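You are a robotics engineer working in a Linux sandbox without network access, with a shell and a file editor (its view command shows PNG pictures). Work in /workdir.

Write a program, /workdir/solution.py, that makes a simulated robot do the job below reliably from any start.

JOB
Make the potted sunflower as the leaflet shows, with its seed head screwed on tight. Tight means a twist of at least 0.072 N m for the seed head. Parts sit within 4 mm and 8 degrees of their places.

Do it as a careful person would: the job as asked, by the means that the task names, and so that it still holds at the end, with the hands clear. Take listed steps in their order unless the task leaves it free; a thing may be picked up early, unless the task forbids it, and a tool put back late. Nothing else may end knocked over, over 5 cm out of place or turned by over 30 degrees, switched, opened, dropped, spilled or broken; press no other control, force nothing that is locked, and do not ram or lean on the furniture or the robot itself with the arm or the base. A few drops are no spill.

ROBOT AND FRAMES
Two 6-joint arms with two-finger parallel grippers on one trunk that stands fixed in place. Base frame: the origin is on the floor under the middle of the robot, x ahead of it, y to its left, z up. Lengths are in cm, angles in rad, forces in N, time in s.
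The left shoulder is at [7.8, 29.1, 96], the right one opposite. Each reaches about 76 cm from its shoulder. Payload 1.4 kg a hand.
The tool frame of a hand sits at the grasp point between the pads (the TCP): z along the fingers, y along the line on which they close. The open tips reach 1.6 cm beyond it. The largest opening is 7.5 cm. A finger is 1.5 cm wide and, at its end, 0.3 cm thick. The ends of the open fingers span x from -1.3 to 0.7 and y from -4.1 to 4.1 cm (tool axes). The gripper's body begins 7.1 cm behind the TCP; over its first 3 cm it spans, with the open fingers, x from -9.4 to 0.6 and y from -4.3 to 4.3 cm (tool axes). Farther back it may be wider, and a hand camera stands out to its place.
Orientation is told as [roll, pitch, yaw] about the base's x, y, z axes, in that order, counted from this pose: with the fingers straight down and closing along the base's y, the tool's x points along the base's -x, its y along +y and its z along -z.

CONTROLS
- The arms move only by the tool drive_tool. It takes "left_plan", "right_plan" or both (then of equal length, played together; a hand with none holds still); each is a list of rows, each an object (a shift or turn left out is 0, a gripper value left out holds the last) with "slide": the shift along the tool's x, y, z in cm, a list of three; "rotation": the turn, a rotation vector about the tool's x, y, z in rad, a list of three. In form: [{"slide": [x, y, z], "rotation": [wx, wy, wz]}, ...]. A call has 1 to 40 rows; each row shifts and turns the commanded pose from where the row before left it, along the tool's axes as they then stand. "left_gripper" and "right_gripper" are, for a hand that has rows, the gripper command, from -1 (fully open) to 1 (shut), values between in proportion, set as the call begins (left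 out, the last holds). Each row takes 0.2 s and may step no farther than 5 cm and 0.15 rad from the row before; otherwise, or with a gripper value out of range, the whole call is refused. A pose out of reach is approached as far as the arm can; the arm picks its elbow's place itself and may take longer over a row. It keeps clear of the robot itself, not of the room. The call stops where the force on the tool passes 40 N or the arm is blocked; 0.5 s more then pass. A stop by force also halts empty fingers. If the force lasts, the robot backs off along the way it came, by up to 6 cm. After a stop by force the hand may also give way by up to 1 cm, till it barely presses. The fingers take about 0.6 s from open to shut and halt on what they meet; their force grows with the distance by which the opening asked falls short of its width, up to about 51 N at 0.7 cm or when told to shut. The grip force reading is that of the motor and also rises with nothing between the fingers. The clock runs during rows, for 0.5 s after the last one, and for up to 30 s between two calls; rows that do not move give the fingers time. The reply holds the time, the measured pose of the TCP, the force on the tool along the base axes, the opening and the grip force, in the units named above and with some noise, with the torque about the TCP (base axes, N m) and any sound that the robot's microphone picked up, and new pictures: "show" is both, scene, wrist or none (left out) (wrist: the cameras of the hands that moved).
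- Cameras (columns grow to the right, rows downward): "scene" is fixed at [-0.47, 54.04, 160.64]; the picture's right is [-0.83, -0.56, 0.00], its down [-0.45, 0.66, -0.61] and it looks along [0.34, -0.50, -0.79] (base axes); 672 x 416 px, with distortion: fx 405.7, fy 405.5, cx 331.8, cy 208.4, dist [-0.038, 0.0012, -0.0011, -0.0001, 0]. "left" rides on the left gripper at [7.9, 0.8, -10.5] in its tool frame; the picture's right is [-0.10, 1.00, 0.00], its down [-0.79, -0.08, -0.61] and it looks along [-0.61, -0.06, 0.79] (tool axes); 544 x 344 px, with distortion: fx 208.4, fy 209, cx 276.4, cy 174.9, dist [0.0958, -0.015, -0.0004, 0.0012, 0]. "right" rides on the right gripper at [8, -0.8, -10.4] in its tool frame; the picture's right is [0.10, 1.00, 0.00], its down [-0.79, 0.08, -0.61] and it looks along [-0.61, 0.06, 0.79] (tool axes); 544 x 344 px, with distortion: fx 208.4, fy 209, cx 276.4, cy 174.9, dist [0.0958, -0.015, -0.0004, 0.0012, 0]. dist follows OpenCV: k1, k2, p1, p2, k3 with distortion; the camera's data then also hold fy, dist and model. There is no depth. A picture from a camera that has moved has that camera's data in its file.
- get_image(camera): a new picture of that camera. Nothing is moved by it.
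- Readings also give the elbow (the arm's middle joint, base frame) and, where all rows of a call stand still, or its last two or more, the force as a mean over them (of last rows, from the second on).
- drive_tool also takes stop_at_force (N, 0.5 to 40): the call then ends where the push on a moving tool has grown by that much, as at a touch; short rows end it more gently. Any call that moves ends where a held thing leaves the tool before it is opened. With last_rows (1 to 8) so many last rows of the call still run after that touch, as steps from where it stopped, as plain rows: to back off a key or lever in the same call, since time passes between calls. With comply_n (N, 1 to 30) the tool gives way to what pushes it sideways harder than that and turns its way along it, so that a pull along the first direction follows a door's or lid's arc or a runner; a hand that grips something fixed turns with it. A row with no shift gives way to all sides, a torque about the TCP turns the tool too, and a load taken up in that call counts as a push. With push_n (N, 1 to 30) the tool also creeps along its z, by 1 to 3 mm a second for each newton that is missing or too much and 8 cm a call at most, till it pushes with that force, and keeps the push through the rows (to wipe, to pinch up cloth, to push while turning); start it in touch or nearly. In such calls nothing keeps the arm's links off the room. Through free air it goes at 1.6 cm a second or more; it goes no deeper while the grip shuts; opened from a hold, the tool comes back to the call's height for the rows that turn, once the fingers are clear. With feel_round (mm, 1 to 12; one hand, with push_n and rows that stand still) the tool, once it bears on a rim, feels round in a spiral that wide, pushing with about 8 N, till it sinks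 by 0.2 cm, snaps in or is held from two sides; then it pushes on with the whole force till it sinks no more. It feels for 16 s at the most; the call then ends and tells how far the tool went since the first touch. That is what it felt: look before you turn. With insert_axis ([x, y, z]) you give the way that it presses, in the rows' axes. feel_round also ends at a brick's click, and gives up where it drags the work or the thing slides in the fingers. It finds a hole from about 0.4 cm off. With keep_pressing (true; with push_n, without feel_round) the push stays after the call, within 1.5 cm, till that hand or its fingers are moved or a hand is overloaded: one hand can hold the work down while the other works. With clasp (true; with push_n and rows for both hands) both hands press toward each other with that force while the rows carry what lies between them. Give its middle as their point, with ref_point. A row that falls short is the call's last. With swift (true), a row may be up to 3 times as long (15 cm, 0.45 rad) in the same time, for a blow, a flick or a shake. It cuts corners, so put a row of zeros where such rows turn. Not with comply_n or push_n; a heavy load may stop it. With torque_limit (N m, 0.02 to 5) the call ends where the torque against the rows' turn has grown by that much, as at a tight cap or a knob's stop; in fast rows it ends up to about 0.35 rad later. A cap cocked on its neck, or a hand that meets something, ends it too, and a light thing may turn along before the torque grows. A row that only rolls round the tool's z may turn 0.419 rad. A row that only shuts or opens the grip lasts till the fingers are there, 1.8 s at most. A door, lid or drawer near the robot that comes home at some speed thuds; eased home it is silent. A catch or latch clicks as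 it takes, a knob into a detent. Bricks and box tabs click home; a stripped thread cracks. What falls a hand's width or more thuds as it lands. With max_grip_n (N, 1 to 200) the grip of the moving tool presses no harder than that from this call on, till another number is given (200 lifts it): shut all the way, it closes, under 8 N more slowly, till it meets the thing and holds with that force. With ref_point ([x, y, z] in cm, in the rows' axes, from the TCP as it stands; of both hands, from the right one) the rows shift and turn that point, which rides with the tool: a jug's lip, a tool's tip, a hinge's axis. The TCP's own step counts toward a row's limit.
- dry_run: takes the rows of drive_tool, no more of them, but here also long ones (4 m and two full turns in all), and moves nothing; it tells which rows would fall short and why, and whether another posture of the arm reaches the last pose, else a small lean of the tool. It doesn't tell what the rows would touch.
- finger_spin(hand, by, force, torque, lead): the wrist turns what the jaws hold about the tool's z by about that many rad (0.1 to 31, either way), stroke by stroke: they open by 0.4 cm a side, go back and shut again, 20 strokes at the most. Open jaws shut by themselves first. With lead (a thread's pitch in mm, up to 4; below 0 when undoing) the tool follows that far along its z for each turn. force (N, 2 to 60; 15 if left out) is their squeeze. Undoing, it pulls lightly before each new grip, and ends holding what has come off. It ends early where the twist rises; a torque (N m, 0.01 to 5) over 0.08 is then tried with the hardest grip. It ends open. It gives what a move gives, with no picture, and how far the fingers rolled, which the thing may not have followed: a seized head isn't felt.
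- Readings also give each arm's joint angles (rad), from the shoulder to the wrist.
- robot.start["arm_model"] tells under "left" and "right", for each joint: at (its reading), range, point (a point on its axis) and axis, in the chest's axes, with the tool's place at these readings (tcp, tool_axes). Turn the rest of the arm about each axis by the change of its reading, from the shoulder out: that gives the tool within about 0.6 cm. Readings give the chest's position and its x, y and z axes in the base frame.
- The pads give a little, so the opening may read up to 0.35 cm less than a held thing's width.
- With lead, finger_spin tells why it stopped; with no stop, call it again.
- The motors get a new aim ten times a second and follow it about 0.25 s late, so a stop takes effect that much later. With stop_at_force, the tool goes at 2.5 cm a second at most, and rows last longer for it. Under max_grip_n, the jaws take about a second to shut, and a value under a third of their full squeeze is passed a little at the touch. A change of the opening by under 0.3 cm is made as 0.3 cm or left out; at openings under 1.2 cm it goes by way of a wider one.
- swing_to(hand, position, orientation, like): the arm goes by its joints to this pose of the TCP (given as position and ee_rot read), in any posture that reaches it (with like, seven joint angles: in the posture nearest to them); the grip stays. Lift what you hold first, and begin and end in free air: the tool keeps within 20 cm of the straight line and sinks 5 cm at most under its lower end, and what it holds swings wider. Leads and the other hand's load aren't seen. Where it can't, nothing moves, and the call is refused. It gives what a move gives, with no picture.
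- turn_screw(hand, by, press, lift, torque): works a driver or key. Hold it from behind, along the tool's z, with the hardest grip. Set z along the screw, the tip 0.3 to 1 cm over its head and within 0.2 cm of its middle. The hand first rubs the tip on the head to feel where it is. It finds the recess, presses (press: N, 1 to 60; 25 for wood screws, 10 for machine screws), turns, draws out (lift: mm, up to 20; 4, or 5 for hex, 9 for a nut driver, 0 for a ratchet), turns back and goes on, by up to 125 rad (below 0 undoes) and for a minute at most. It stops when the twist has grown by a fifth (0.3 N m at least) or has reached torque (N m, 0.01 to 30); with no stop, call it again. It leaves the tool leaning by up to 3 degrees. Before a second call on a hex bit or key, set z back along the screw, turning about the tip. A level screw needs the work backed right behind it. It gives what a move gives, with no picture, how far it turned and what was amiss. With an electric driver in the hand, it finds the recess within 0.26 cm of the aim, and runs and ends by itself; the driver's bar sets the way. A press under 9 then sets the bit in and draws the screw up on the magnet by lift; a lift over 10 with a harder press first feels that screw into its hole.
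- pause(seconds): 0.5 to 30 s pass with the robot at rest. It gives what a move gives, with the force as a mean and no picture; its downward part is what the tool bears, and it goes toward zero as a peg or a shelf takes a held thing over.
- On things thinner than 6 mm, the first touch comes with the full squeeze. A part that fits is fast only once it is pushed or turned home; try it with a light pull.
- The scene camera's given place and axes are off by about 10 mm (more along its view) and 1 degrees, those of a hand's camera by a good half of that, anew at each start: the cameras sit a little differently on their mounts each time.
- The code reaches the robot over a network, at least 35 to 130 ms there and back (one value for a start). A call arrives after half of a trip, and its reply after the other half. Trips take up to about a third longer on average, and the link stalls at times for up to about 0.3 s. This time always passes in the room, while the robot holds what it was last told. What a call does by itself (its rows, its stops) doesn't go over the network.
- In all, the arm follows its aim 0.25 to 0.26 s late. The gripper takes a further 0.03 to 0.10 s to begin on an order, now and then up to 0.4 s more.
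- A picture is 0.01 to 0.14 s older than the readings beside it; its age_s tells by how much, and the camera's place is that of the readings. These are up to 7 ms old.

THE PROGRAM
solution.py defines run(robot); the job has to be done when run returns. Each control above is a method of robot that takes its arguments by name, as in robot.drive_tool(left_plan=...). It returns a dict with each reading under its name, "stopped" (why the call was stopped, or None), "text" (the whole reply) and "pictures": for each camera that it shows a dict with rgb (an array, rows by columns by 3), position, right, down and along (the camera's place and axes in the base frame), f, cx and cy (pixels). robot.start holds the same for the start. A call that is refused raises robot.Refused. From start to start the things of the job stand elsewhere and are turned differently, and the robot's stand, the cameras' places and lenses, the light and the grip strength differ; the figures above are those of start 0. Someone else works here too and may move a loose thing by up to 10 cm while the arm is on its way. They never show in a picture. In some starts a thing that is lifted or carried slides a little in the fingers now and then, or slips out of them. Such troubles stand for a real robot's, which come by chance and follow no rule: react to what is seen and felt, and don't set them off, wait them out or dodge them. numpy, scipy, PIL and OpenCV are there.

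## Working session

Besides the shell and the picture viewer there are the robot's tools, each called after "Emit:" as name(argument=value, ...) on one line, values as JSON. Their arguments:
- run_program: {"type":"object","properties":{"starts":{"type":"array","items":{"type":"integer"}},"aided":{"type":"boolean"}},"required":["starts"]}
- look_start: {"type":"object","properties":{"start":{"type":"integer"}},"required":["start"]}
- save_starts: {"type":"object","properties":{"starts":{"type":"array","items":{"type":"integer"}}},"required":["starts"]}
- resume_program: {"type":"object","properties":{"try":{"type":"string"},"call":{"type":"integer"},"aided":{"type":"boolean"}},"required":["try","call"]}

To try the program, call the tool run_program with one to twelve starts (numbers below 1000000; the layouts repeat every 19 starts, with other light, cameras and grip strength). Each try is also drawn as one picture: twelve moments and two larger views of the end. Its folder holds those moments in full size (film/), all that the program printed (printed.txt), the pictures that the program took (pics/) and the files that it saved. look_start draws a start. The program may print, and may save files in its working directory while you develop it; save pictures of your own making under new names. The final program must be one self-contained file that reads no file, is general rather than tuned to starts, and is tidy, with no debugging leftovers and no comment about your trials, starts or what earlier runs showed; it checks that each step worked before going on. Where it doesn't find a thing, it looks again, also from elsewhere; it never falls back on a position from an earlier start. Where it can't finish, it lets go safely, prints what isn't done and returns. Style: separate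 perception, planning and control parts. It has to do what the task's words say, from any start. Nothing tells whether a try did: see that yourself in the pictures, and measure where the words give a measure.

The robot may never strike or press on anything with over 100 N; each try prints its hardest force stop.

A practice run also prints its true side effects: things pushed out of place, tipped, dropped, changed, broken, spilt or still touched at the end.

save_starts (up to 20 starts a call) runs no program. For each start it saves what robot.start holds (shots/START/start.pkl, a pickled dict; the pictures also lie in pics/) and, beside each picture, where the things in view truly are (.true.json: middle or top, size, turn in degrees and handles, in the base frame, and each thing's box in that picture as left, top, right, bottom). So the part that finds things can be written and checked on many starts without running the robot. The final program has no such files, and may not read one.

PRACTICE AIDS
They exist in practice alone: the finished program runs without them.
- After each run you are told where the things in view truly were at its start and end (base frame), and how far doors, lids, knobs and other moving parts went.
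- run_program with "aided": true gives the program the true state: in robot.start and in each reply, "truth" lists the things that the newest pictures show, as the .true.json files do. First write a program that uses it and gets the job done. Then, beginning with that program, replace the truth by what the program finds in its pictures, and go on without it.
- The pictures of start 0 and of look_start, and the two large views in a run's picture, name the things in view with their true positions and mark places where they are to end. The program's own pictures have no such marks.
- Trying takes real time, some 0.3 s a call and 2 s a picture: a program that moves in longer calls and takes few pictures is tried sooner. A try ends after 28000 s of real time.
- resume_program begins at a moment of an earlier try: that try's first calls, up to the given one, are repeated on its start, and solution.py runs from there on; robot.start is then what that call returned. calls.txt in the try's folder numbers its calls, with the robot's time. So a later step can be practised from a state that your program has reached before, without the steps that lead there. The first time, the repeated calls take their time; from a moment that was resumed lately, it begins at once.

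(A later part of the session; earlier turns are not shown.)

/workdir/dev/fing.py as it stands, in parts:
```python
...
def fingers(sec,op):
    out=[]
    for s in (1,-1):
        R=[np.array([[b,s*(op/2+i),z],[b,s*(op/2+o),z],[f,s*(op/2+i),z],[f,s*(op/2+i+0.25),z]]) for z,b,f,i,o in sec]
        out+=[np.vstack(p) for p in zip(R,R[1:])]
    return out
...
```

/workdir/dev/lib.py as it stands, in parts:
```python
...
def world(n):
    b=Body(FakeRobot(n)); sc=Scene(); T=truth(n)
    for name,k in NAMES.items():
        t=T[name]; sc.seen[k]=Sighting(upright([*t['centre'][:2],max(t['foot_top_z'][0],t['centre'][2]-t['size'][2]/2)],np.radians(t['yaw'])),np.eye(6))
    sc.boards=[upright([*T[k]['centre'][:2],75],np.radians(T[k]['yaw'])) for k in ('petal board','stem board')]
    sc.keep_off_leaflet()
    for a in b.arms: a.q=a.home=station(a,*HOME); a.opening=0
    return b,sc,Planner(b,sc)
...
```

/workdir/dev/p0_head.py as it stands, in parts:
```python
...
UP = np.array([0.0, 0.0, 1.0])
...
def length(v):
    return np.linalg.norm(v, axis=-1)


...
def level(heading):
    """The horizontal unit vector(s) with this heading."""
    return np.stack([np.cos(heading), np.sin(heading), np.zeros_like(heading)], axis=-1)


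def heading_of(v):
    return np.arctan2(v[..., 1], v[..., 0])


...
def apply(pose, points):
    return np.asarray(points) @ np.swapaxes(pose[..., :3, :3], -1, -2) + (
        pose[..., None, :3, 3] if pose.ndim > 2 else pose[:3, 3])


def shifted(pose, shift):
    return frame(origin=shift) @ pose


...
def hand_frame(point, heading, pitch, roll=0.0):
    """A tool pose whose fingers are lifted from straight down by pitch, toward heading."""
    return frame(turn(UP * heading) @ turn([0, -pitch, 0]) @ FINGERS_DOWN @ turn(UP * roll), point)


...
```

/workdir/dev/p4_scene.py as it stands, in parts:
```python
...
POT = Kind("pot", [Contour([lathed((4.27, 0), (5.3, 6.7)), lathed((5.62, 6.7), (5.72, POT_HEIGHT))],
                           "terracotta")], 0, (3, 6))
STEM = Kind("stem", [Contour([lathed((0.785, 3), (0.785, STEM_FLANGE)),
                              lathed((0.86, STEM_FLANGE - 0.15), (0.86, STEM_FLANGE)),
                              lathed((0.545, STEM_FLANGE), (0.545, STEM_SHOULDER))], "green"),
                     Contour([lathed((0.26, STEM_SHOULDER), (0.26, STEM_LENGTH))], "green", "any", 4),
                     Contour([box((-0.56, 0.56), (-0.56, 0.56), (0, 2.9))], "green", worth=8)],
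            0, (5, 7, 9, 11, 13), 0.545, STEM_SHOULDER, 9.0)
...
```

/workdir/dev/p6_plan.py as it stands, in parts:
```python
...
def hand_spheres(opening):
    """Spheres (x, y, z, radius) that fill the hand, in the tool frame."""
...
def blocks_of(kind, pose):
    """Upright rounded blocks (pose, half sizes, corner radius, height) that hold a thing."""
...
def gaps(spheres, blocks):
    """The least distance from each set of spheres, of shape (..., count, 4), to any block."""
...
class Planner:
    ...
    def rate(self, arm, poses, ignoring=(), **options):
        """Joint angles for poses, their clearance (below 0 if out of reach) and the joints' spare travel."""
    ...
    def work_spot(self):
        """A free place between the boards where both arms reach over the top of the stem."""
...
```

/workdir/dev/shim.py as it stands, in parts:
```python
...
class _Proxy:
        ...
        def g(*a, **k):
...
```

View /workdir/v/a.png

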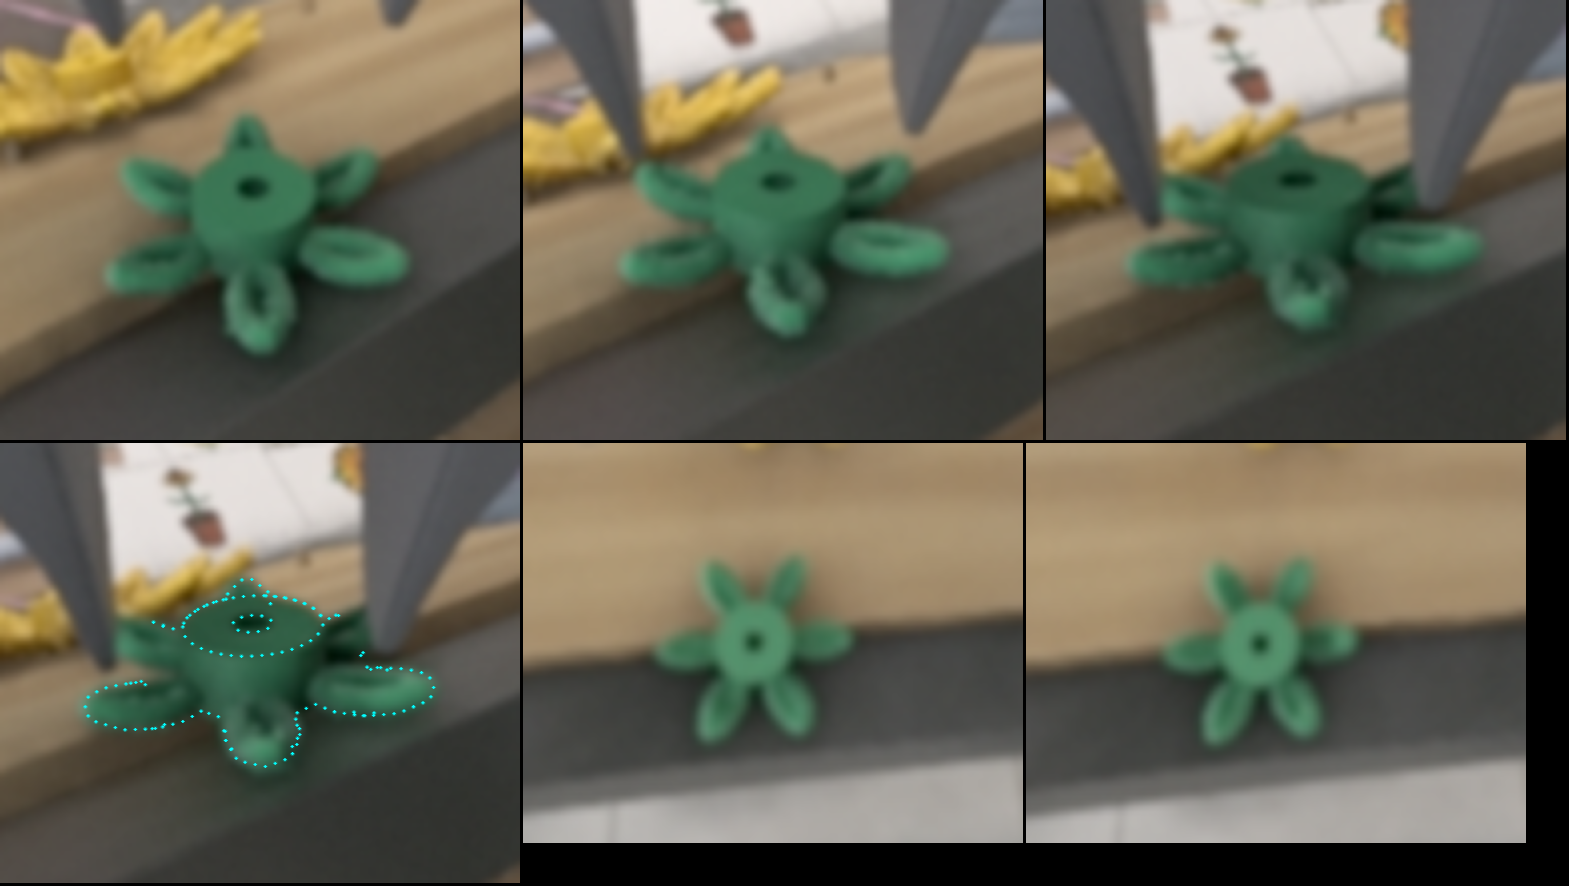

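```bash
cd /workdir/dev; cat > t.py <<'E'
from lib import *
from scipy.spatial import ConvexHull
rng=np.random.default_rng(0)
def surf(p,n=1500):
    h=ConvexHull(p); s=p[h.simplices]; w=rng.dirichlet([.3]*3,n); k=rng.integers(len(s),size=n); return np.einsum('ni,nij->nj',w,s[k])
F=np.vstack([surf(p) for p in fingers(0.)]); H=hand_spheres(0.)[14:]
def potr(z): return np.where(z<6.7,4.27+z*1.03/6.7,np.where(z<8.8,5.7,-9))
print('slant pitch roll | contact h, azimuth, rim gap | body low, cam y, body gap to pot')
for slant in (0.7,0.85,1.0):
  for pitch in (0.7,0.8,0.9,1.05):
    for roll in (0,0.5,0.9,1.35):
        T=hand_frame(0.,-slant,pitch,-roll); P=apply(T,F); S=apply(T,H[:,:3])
        low=(S[:,2]-H[:,3]).min(); lift=max(1.2-P[:,2].min(),2.2-low)
        tip=apply(T,[0,0,1.6]); n=level(np.pi/2-slant); t=level(-slant)
        for d in np.arange(8,3,-0.03):
            o=d*n+1.5*t-tip*[1,1,0]+lift*UP; Q=P+o; g=length(Q[:,:2])-potr(Q[:,2])
            if g.min()<0: break
        k=g.argmin(); So=S+o; 
        bg=gaps(np.c_[So,H[:,3]],blocks_of(POT,np.eye(4)))
        print(slant,pitch,roll,'| %.1f %.0f %.1f | tip %s low %.1f camy %.1f gap %.1f'%(Q[k,2],np.degrees(heading_of(Q[k])),g[Q[:,2]>6.7].min(),(tip+o).round(1),low+lift,(So[:,1]-H[:,3]).min(),bg))
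for n in range(19):
    b,sc,pl=world(n); pot=sc.seen[POT].point; out=[]
    for slant in (0.7,0.85,1.0,1.15):
        ok=[p for p in (0.6,0.7,0.8,0.9,1.05,1.2) if all(pl.rate(a,np.array([shifted(hand_frame(pot+[x,a.side*y,z],-a.side*slant,p,-a.side*0.5),-1.6*hand_frame(0.,-a.side*slant,p)[:3,2]) for x,y,z in ((4.5,6,2.5),(4.5,1.5,1.5))]),[POT],opening=0.)[1].min()>-8 for a in b.arms)]
        out.append(ok[:1])
    print(n,pot[:2],pl.work_spot()[:2].round(1),out)
E
python3 t.py
```

```text
slant pitch roll | contact h, azimuth, rim gap | body low, cam y, body gap to pot
0.7 0.7 0 | 8.2 69 -0.0 | tip [6.  4.7 1.6] low 4.1 camy 1.0 gap -0.5
0.7 0.7 0.5 | 7.5 78 -0.0 | tip [6.1 4.9 1.6] low 4.8 camy 4.0 gap 0.4
0.7 0.7 0.9 | 8.1 70 -0.0 | tip [6.  4.8 1.6] low 6.1 camy 4.9 gap 0.9
0.7 0.7 1.35 | 8.5 63 -0.0 | tip [5.5 4.2 1.5] low 5.6 camy 2.3 gap 0.7
0.7 0.8 0 | 8.3 71 -0.0 | tip [5.8 4.6 1.6] low 2.7 camy 1.7 gap -0.8
0.7 0.8 0.5 | 7.1 84 -0.0 | tip [5.9 4.6 1.7] low 3.5 camy 4.5 gap 0.0
0.7 0.8 0.9 | 7.8 77 -0.0 | tip [5.8 4.6 1.6] low 4.9 camy 5.3 gap 0.7
0.7 0.8 1.35 | 6.7 64 -0.0 | tip [5.4 4.1 1.5] low 4.8 camy 2.7 gap 1.1
0.7 0.9 0 | 8.5 81 -0.0 | tip [5.6 4.3 2.6] low 2.2 camy 2.2 gap -0.3
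0.7 0.9 0.5 | 6.8 90 -0.0 | tip [5.6 4.3 1.8] low 2.2 camy 5.0 gap -0.1
0.7 0.9 0.9 | 6.9 80 -0.0 | tip [5.6 4.3 1.7] low 3.6 camy 5.6 gap 0.5
0.7 0.9 1.35 | 6.7 72 -0.0 | tip [5.3 3.9 1.5] low 3.9 camy 3.0 gap 1.0
0.7 1.05 0 | 7.5 68 -0.0 | tip [5.4 4.1 4.9] low 2.2 camy 3.1 gap 1.0
0.7 1.05 0.5 | 6.7 80 -0.0 | tip [5.5 4.1 4. ] low 2.2 camy 5.6 gap 1.2
0.7 1.05 0.9 | 6.8 89 -0.0 | tip [5.3 4.  2.2] low 2.2 camy 5.8 gap 0.7
0.7 1.05 1.35 | 6.7 84 -0.0 | tip [4.9 3.5 1.5] low 2.4 camy 3.2 gap 1.0
0.85 0.7 0 | 8.2 60 -0.0 | tip [6.6 3.8 1.6] low 4.1 camy 0.5 gap -0.5
0.85 0.7 0.5 | 7.5 69 -0.0 | tip [6.7 3.9 1.6] low 4.8 camy 2.9 gap 0.4
0.85 0.7 0.9 | 8.1 61 -0.0 | tip [6.6 3.8 1.6] low 6.1 camy 4.5 gap 0.9
0.85 0.7 1.35 | 8.5 55 -0.0 | tip [6.1 3.3 1.5] low 5.6 camy 3.3 gap 0.7
0.85 0.8 0 | 8.3 62 -0.0 | tip [6.4 3.6 1.6] low 2.7 camy 1.3 gap -0.8
0.85 0.8 0.5 | 7.1 76 -0.0 | tip [6.5 3.7 1.7] low 3.5 camy 3.7 gap 0.0
0.85 0.8 0.9 | 7.8 68 -0.0 | tip [6.4 3.7 1.6] low 4.9 camy 5.0 gap 0.7
0.85 0.8 1.35 | 6.7 56 -0.0 | tip [6.  3.2 1.5] low 4.8 camy 3.8 gap 1.1
0.85 0.9 0 | 8.5 72 -0.0 | tip [6.2 3.4 2.6] low 2.2 camy 2.0 gap -0.3
0.85 0.9 0.5 | 6.8 82 -0.0 | tip [6.2 3.4 1.8] low 2.2 camy 4.4 gap -0.1
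0.85 0.9 0.9 | 6.9 71 -0.0 | tip [6.2 3.4 1.7] low 3.6 camy 5.5 gap 0.5
0.85 0.9 1.35 | 6.7 63 -0.0 | tip [5.8 3.1 1.5] low 3.9 camy 4.2 gap 1.0
0.85 1.05 0 | 7.5 59 -0.0 | tip [5.9 3.2 4.9] low 2.2 camy 3.1 gap 1.0
0.85 1.05 0.5 | 6.7 71 -0.0 | tip [6.  3.3 4. ] low 2.2 camy 5.6 gap 1.2
0.85 1.05 0.9 | 6.8 80 -0.0 | tip [5.8 3.1 2.2] low 2.2 camy 6.1 gap 0.7
0.85 1.05 1.35 | 6.7 76 -0.0 | tip [5.4 2.8 1.5] low 2.4 camy 4.5 gap 1.0
1.0 0.7 0 | 8.2 51 -0.0 | tip [7.1 2.8 1.6] low 4.1 camy -0.1 gap -0.5
1.0 0.7 0.5 | 7.5 61 -0.0 | tip [7.2 2.9 1.6] low 4.8 camy 1.8 gap 0.4
1.0 0.7 0.9 | 8.1 52 -0.0 | tip [7.1 2.8 1.6] low 6.1 camy 3.9 gap 0.9
1.0 0.7 1.35 | 8.5 46 -0.0 | tip [6.5 2.4 1.5] low 5.6 camy 4.1 gap 0.7
1.0 0.8 0 | 8.3 53 -0.0 | tip [6.9 2.6 1.6] low 2.7 camy 0.8 gap -0.8
1.0 0.8 0.5 | 7.1 67 -0.0 | tip [7.  2.7 1.7] low 3.5 camy 2.7 gap 0.0
1.0 0.8 0.9 | 7.8 59 -0.0 | tip [6.9 2.7 1.6] low 4.9 camy 4.6 gap 0.7
1.0 0.8 1.35 | 6.7 47 -0.0 | tip [6.4 2.3 1.5] low 4.8 camy 4.8 gap 1.1
1.0 0.9 0 | 8.5 64 -0.0 | tip [6.6 2.5 2.6] low 2.2 camy 1.7 gap -0.3
1.0 0.9 0.5 | 6.8 73 -0.0 | tip [6.6 2.5 1.8] low 2.2 camy 3.6 gap -0.1
1.0 0.9 0.9 | 6.9 63 -0.0 | tip [6.6 2.5 1.7] low 3.6 camy 5.2 gap 0.5
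1.0 0.9 1.35 | 6.7 55 -0.0 | tip [6.2 2.2 1.5] low 3.9 camy 5.2 gap 1.0
1.0 1.05 0 | 7.5 51 -0.0 | tip [6.3 2.3 4.9] low 2.2 camy 3.0 gap 1.0
1.0 1.05 0.5 | 6.7 63 -0.0 | tip [6.4 2.3 4. ] low 2.2 camy 5.0 gap 1.2
1.0 1.05 0.9 | 6.8 72 -0.0 | tip [6.2 2.2 2.2] low 2.2 camy 6.0 gap 0.7
1.0 1.05 1.35 | 6.7 67 -0.0 | tip [5.8 1.9 1.5] low 2.4 camy 5.7 gap 1.0
0 [53.8  5.6] [39.2  1.6] [[0.6], [0.6], [0.6], [0.7]]
1 [55.5  7.5] [42.2  4.5] [[0.7], [0.7], [0.8], [0.8]]
2 [ 42.7 -10.3] [34.  -6.3] [[0.6], [0.6], [0.6], [0.6]]
3 [50.  -3.7] [40.3  0.3] [[0.6], [0.6], [0.6], [0.6]]
4 [38.2  4.3] [38.2  4.3] [[0.6], [0.6], [0.6], [0.6]]
5 [43. -4.] [39. -2.] [[0.6], [0.6], [0.6], [0.6]]
6 [47.5  1.5] [40.6  0.5] [[0.6], [0.6], [0.6], [0.6]]
7 [61.1  2.6] [42.2 -0.4] [[0.8], [0.8], [0.9], [1.05]]
8 [44.8 -4.4] [37.  -3.4] [[0.6], [0.6], [0.6], [0.6]]
9 [49.2  4.6] [38.9  3.6] [[0.6], [0.6], [0.6], [0.6]]
10 [53.6 -1.7] [40.4 -0.7] [[0.6], [0.6], [0.6], [0.6]]
11 [45.6 -9.8] [34.  -7.8] [[0.6], [0.6], [0.6], [0.6]]
12 [49.2  3.8] [40.   0.8] [[0.6], [0.6], [0.6], [0.6]]
13 [54.  11.6] [38.7  9.6] [[0.7], [0.7], [0.8], [0.8]]
14 [53.8  1.4] [44.5  0.4] [[0.6], [0.6], [0.6], [0.6]]
15 [51.1 -3.2] [40.  -1.2] [[0.6], [0.6], [0.6], [0.6]]
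16 [44.3 -3.9] [39.  -1.9] [[0.6], [0.6], [0.6], [0.6]]
17 [61.9  6.1] [41.6  0.1] [[0.9], [1.05], [1.05], [1.2]]
18 [49.2  1.8] [40.   0.8] [[0.6], [0.6], [0.6], [0.6]]
```

```bash
cd /workdir/dev; cat > t.py <<'E'
from lib import *
from scipy.spatial import ConvexHull
rng=np.random.default_rng(0)
def surf(p,n=1500):
    h=ConvexHull(p); s=p[h.simplices]; w=rng.dirichlet([.3]*3,n); k=rng.integers(len(s),size=n); return np.einsum('ni,nij->nj',w,s[k])
F=np.vstack([surf(p) for p in fingers(0.)]); H=hand_spheres(0.)[14:]
def potr(z): return np.where(z<6.7,4.27+z*1.03/6.7,np.where(z<8.8,5.7,-9))
W=[world(n) for n in range(19)]; SP=[pl.work_spot() for b,sc,pl in W]
print('slant pitch roll | rim gap, wall gap above 4.5 | body low, cam y, body gap to pot | layouts failing')
def pose(side,slant,pitch,roll,az,z,out=0):
    T=hand_frame(0.,-side*slant,pitch,-side*roll); return shifted(T,(potr(np.array(z))+0.3+out)*level(side*az)+z*UP-apply(T,[0,0,1.6]))
for slant in (1.0,1.2,1.4):
  for pitch in (0.8,0.95,1.1,1.25):
    for roll in (0.6,1.0,1.4):
        T=pose(1,slant,pitch,roll,1.0,2.8); Q=apply(T,F); S=apply(T,H[:,:3]); g=length(Q[:,:2])-potr(Q[:,2]); bad=[]
        for n,(b,sc,pl) in enumerate(W):
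            pot=sc.seen[POT].point
            if length(SP[n]-pot)<.1: continue
            r=min(pl.rate(a,np.array([shifted(pose(a.side,slant,pitch,roll,1.0,2.8,o),pot+s*(SP[n]-pot)) for s,o in ((0,2),(0,0),(.25,0),(.5,0),(.75,0),(1,0),(1,2))]),[POT],opening=0.)[1].min() for a in b.arms)
            if r<0.5: bad.append(str(n)+('r' if r<-8 else ''))
        print(slant,pitch,roll,'| %.1f %.1f | low %.1f camy %.1f gap %.1f'%(g[Q[:,2]>6.7].min(),g[Q[:,2]>4.5].min(),(S[:,2]-H[:,3]).min(),(S[:,1]-H[:,3]).min(),gaps(np.c_[S,H[:,3]],blocks_of(POT,np.eye(4)))),' '.join(bad))
E
python3 t.py
```

```text
slant pitch roll | rim gap, wall gap above 4.5 | body low, cam y, body gap to pot | layouts failing
1.0 0.8 0.6 | 0.2 0.2 | low 4.9 camy 4.8 gap 1.8 6 17r
1.0 0.8 1.0 | 0.1 0.1 | low 6.5 camy 6.3 gap 2.2 6 17r
1.0 0.8 1.4 | 0.0 0.0 | low 6.0 camy 6.4 gap 2.6 6 17r
1.0 0.95 0.6 | 0.7 0.6 | low 2.8 camy 6.4 gap 2.2 1 2 3 6 7 8 9 10 14 16 17
1.0 0.95 1.0 | 0.8 0.6 | low 4.6 camy 7.4 gap 2.5 6
1.0 0.95 1.4 | 0.7 0.3 | low 4.6 camy 7.3 gap 3.0 6
1.0 1.1 0.6 | 1.3 0.7 | low 0.6 camy 7.9 gap 2.8 0 1 2 3 5 6 7 8 9 10 11 12 13 14 15 16 17 18
1.0 1.1 1.0 | 1.7 0.9 | low 2.7 camy 8.4 gap 3.1 1 2 3 6 7 9 10 15 16
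1.0 1.1 1.4 | 1.4 0.8 | low 3.1 camy 8.0 gap 3.6 3 6 7 10 11 14
1.0 1.25 0.6 | 1.8 0.8 | low -1.5 camy 8.8 gap 3.6 0 1 2 3 5 6 7 8 9 10 11 12 13 14 15 16 17 18
1.0 1.25 1.0 | 2.9 1.4 | low 0.6 camy 9.3 gap 3.8 0 1 2 3 5 6 7 8 9 10 11 12 13 14 15 16 17 18
1.0 1.25 1.4 | 2.5 1.2 | low 1.5 camy 8.4 gap 4.3 0 1 2 3 6 7 8 9 10 11 12 13 14 15 16 17 18
1.2 0.8 0.6 | 0.5 0.4 | low 4.9 camy 4.6 gap 2.3 6 7r 17r
1.2 0.8 1.0 | 0.6 0.6 | low 6.5 camy 6.5 gap 2.6 6 7r 17r
1.2 0.8 1.4 | 0.4 0.3 | low 6.0 camy 7.3 gap 3.0 0 1 2 3 5 6 7r 8 9 10 11 12 13 14 15 16 17r 18
1.2 0.95 0.6 | 0.9 0.6 | low 2.8 camy 6.4 gap 2.8 0 1 2 3 6 7r 8 9 10 14 16 17r
1.2 0.95 1.0 | 1.4 1.0 | low 4.6 camy 8.1 gap 3.0 6 7r 17r
1.2 0.95 1.4 | 1.2 0.7 | low 4.6 camy 8.6 gap 3.5 0 1 2 3 5 6 7r 8 9 10 11 12 13 14 15 16 17r 18
1.2 1.1 0.6 | 1.4 0.7 | low 0.6 camy 8.1 gap 3.5 0 1 2 3 5 6 7 8 9 10 11 12 13 14 15 16 17 18
1.2 1.1 1.0 | 2.3 1.3 | low 2.7 camy 9.2 gap 3.7 0 1 2 3 5 6 7 8 9 10 11 12 13 14 15 16 17r 18
1.2 1.1 1.4 | 2.0 1.2 | low 3.1 camy 9.7 gap 4.1 0 1 2 3 5 6 7 8 9 10 11 12 13 14 15 16 17r 18
1.2 1.25 0.6 | 1.9 0.9 | low -1.5 camy 9.6 gap 4.3 0 1 2 3 5 6 7 8 9 10 11 12 13 14 15 16 17 18
1.2 1.25 1.0 | 3.4 1.8 | low 0.6 camy 10.2 gap 4.5 0 1 2 3 5 6 7 8 9 10 11 12 13 14 15 16 17 18
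1.2 1.25 1.4 | 3.1 1.6 | low 1.5 camy 10.6 gap 4.9 0 1 2 3 5 6 7 8 9 10 11 12 13 14 15 16 17 18
1.4 0.8 0.6 | 0.4 0.3 | low 4.9 camy 4.4 gap 2.7 0 1r 2 3 5 6 7r 8 9 10 11 12 13r 14 15 16 17r 18
1.4 0.8 1.0 | 0.9 0.8 | low 6.5 camy 5.8 gap 2.9 0 1r 2 3 5 6 7r 8 9 10 11 12 13r 14 15 16 17r 18
1.4 0.8 1.4 | 0.8 0.6 | low 6.0 camy 7.5 gap 3.2 0 1r 2 3 5 6 7r 8 9 10 11 12 13r 14 15 16 17r 18
1.4 0.95 0.6 | 0.9 0.5 | low 2.8 camy 6.2 gap 3.3 0 1 2 3 5 6 7r 8 9 10 11 12 13 14 15 16 17r 18
1.4 0.95 1.0 | 1.8 1.2 | low 4.6 camy 7.5 gap 3.5 0 1 2 3 5 6 7r 8 9 10 11 12 13 14 15 16 17r 18
1.4 0.95 1.4 | 1.6 1.0 | low 4.6 camy 8.8 gap 3.8 0 1r 2 3 5 6 7r 8 9 10 11 12 13 14 15 16 17r 18
1.4 1.1 0.6 | 1.4 0.7 | low 0.6 camy 8.0 gap 4.1 0 1 2 3 5 6 7r 8 9 10 11 12 13 14 15 16 17r 18
1.4 1.1 1.0 | 2.8 1.5 | low 2.7 camy 9.1 gap 4.2 0 1 2 3 5 6 7r 8 9 10 11 12 13 14 15 16 17r 18
1.4 1.1 1.4 | 2.4 1.5 | low 3.1 camy 9.9 gap 4.6 0 1 2 3 5 6 7r 8 9 10 11 12 13 14 15 16 17r 18
1.4 1.25 0.6 | 2.0 0.9 | low -1.5 camy 9.6 gap 4.9 0 1 2 3 5 6 7r 8 9 10 11 12 13 14 15 16 17r 18
1.4 1.25 1.0 | 3.8 1.8 | low 0.6 camy 10.6 gap 5.0 0 1 2 3 5 6 7r 8 9 10 11 12 13 14 15 16 17r 18
1.4 1.25 1.4 | 3.6 2.0 | low 1.5 camy 10.9 gap 5.4 0 1 2 3 5 6 7r 8 9 10 11 12 13 14 15 16 17r 18
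```

```bash
cd /workdir/dev; cat > t.py <<'E'
from lib import *
def pose(side,slant,pitch,roll,az,z,out=0):
    T=hand_frame(0.,-side*slant,pitch,-side*roll); return shifted(T,(5+out)*level(side*az)+z*UP-apply(T,[0,0,1.6]))
for n in (6,2,3,7,10,14,17):
    b,sc,pl=world(n); pot=sc.seen[POT].point; sp=pl.work_spot(); print(n,pot,sp,sc.seen[STEM].point)
    for sl,p,r,az in ((1,.95,1,1),(.85,.95,1,1.15),(.7,.95,1,1.25),(1,.85,1,1.05),(1.15,.85,1,1.)):
        print('  ',sl,p,[pl.rate(a,np.array([shifted(pose(a.side,sl,p,r,az,2.8,o),pot+s*(sp-pot)) for s,o in ((0,2),(0,0),(.25,0),(.5,0),(.75,0),(1,0),(1,2))]),[POT],opening=0.)[1].round(1).tolist() for a in b.arms])
E
python3 t.py
```

```text
6 [47.5  1.5 75. ] [40.558  0.5   75.   ] [ 49.2 -29.8  75.8]
   1 0.95 [[2.3, 2.6, 2.6, 2.6, 2.6, 2.6, 2.6], [2.2, 2.1, 1.6, 1.3, 0.8, 0.6, 0.1]]
   0.85 0.95 [[2.6, 2.6, 2.6, 2.6, 2.6, 2.6, 2.6], [1.7, 1.9, 1.4, 0.9, 0.6, 0.5, 0.1]]
   0.7 0.95 [[2.6, 2.6, 2.6, 2.6, 2.6, 2.6, 2.6], [1.4, 1.6, 1.3, 0.7, 0.6, 0.6, 0.1]]
   1 0.85 [[2.4, 2.7, 2.7, 2.7, 2.7, 2.7, 2.7], [2.4, 2.6, 1.9, 1.4, 0.9, 0.7, 0.2]]
   1.15 0.85 [[1.3, 2.2, 2.7, 2.7, 2.7, 2.7, 2.7], [1.3, 2.2, 2.2, 1.7, 1.0, 0.8, 0.2]]
2 [ 42.7 -10.3  75. ] [34.  -6.3 75. ] [ 37.7 -43.9  75.8]
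   1 0.95 [[2.3, 2.6, 2.4, 2.3, 2.3, 2.6, 2.6], [2.1, 1.7, 1.6, 2.1, 2.6, 2.6, 2.6]]
   0.85 0.95 [[2.6, 2.6, 2.5, 2.3, 2.5, 2.6, 2.6], [1.6, 1.8, 2.3, 2.6, 2.6, 2.6, 2.4]]
   0.7 0.95 [[2.6, 2.6, 2.6, 2.6, 2.6, 1.8, 2.4], [1.8, 2.6, 2.6, 2.6, 2.6, 1.8, 2.3]]
   1 0.85 [[2.4, 2.7, 2.7, 2.7, 2.7, 2.7, 2.7], [2.4, 2.7, 2.7, 2.7, 2.7, 2.7, 2.7]]
   1.15 0.85 [[1.3, 2.2, 2.7, 2.7, 2.7, 2.7, 2.7], [1.2, 2.2, 2.7, 2.7, 2.7, 2.7, 2.7]]
3 [50.  -3.7 75. ] [40.318  0.3   75.   ] [ 48.1 -41.5  75.8]
   1 0.95 [[2.3, 2.6, 2.6, 2.6, 2.6, 2.6, 2.6], [1.6, 1.9, 2.6, 2.6, 2.6, 2.6, 2.5]]
   0.85 0.95 [[2.6, 2.6, 2.6, 2.6, 2.6, 2.6, 2.6], [2.1, 2.6, 2.6, 2.5, 2.6, 2.6, 2.6]]
   0.7 0.95 [[2.6, 2.6, 2.6, 2.6, 2.6, 2.6, 2.5], [2.6, 2.6, 2.5, 2.6, 2.6, 2.6, 2.6]]
   1 0.85 [[2.4, 2.7, 2.7, 2.7, 2.7, 2.7, 2.7], [2.4, 2.7, 2.7, 2.7, 2.7, 2.7, 2.7]]
   1.15 0.85 [[1.3, 2.2, 2.7, 2.7, 2.7, 2.7, 2.7], [1.3, 2.2, 2.7, 2.7, 2.7, 2.7, 2.7]]
7 [61.1  2.6 75. ] [42.158 -0.4   75.   ] [ 50.9 -36.4  75.8]
   1 0.95 [[2.3, 2.6, 2.1, 2.2, 2.1, 2.6, 2.6], [2.3, 2.6, 2.2, 2.2, 2.0, 1.9, 1.0]]
   0.85 0.95 [[2.6, 2.5, 2.1, 2.1, 2.4, 2.1, 2.1], [2.6, 2.6, 2.4, 2.6, 1.9, 2.2, 0.8]]
   0.7 0.95 [[2.1, 2.4, 2.2, 2.1, 2.6, 1.9, 1.9], [2.6, 2.6, 2.6, 2.6, 2.0, 2.3, 0.8]]
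   1 0.85 [[2.4, 2.7, 2.5, 2.7, 2.7, 2.7, 2.7], [2.4, 2.7, 2.7, 2.7, 2.5, 2.3, 1.1]]
   1.15 0.85 [[-9.0, 2.2, 2.5, 2.7, 2.7, 2.7, 2.7], [-9.0, -9.0, 2.7, 2.7, 2.6, 2.1, 1.2]]
10 [53.6 -1.7 75. ] [40.434 -0.7   75.   ] [ 54.  -38.9  75.8]
   1 0.95 [[2.3, 2.6, 2.3, 2.4, 2.6, 2.6, 2.1], [2.2, 2.6, 2.6, 2.6, 2.6, 2.6, 2.6]]
   0.85 0.95 [[2.6, 2.6, 2.6, 2.5, 2.6, 2.5, 1.9], [2.1, 2.6, 2.6, 2.6, 2.6, 2.6, 2.6]]
   0.7 0.95 [[2.6, 2.6, 2.5, 2.6, 2.5, 2.4, 1.9], [2.2, 2.6, 2.6, 2.6, 2.6, 2.6, 2.6]]
   1 0.85 [[2.4, 2.7, 2.7, 2.7, 2.7, 2.7, 2.1], [2.4, 2.7, 2.7, 2.7, 2.7, 2.7, 2.7]]
   1.15 0.85 [[1.3, 2.2, 2.7, 2.7, 2.7, 2.7, 2.1], [1.3, 2.2, 2.7, 2.7, 2.7, 2.7, 2.7]]
14 [53.8  1.4 75. ] [44.537  0.4   75.   ] [ 51.8 -33.   75.8]
   1 0.95 [[2.3, 2.6, 2.6, 2.6, 2.6, 2.6, 2.6], [2.1, 2.6, 2.2, 1.5, 1.6, 2.6, 1.4]]
   0.85 0.95 [[2.5, 2.6, 2.6, 2.6, 2.6, 2.6, 2.6], [2.6, 2.3, 1.7, 1.6, 2.2, 2.6, 1.6]]
   0.7 0.95 [[2.6, 2.6, 2.6, 2.6, 2.6, 2.6, 2.6], [1.9, 2.3, 1.7, 1.9, 2.4, 2.6, 2.0]]
   1 0.85 [[2.4, 2.7, 2.7, 2.7, 2.7, 2.7, 2.7], [2.4, 2.7, 2.7, 2.1, 2.2, 2.7, 1.6]]
   1.15 0.85 [[1.3, 2.2, 2.7, 2.7, 2.7, 2.7, 2.7], [1.3, 2.2, 2.7, 2.2, 2.0, 2.5, 1.5]]
17 [61.9  6.1 75. ] [41.618  0.1   75.   ] [ 52.6 -31.6  75.8]
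   1 0.95 [[2.3, 2.6, 2.6, 2.6, 2.6, 2.6, 2.6], [2.3, 2.6, 2.6, 2.6, 2.6, 2.6, 2.6]]
   0.85 0.95 [[2.6, 2.6, 2.6, 2.6, 2.6, 2.6, 2.6], [2.6, 2.6, 2.6, 2.6, 2.6, 2.6, 2.6]]
   0.7 0.95 [[2.6, 2.6, 2.6, 2.6, 2.6, 2.6, 2.6], [2.6, 2.6, 2.6, 2.6, 2.6, 2.6, 2.5]]
   1 0.85 [[2.4, 2.7, 2.7, 2.7, 2.7, 2.7, 2.7], [-9.0, 2.7, 2.7, 2.7, 2.7, 2.7, 2.7]]
   1.15 0.85 [[-9.0, -9.0, 2.7, 2.7, 2.7, 2.7, 2.7], [-9.0, -9.0, 2.7, 2.7, 2.7, 2.7, 2.7]]
```

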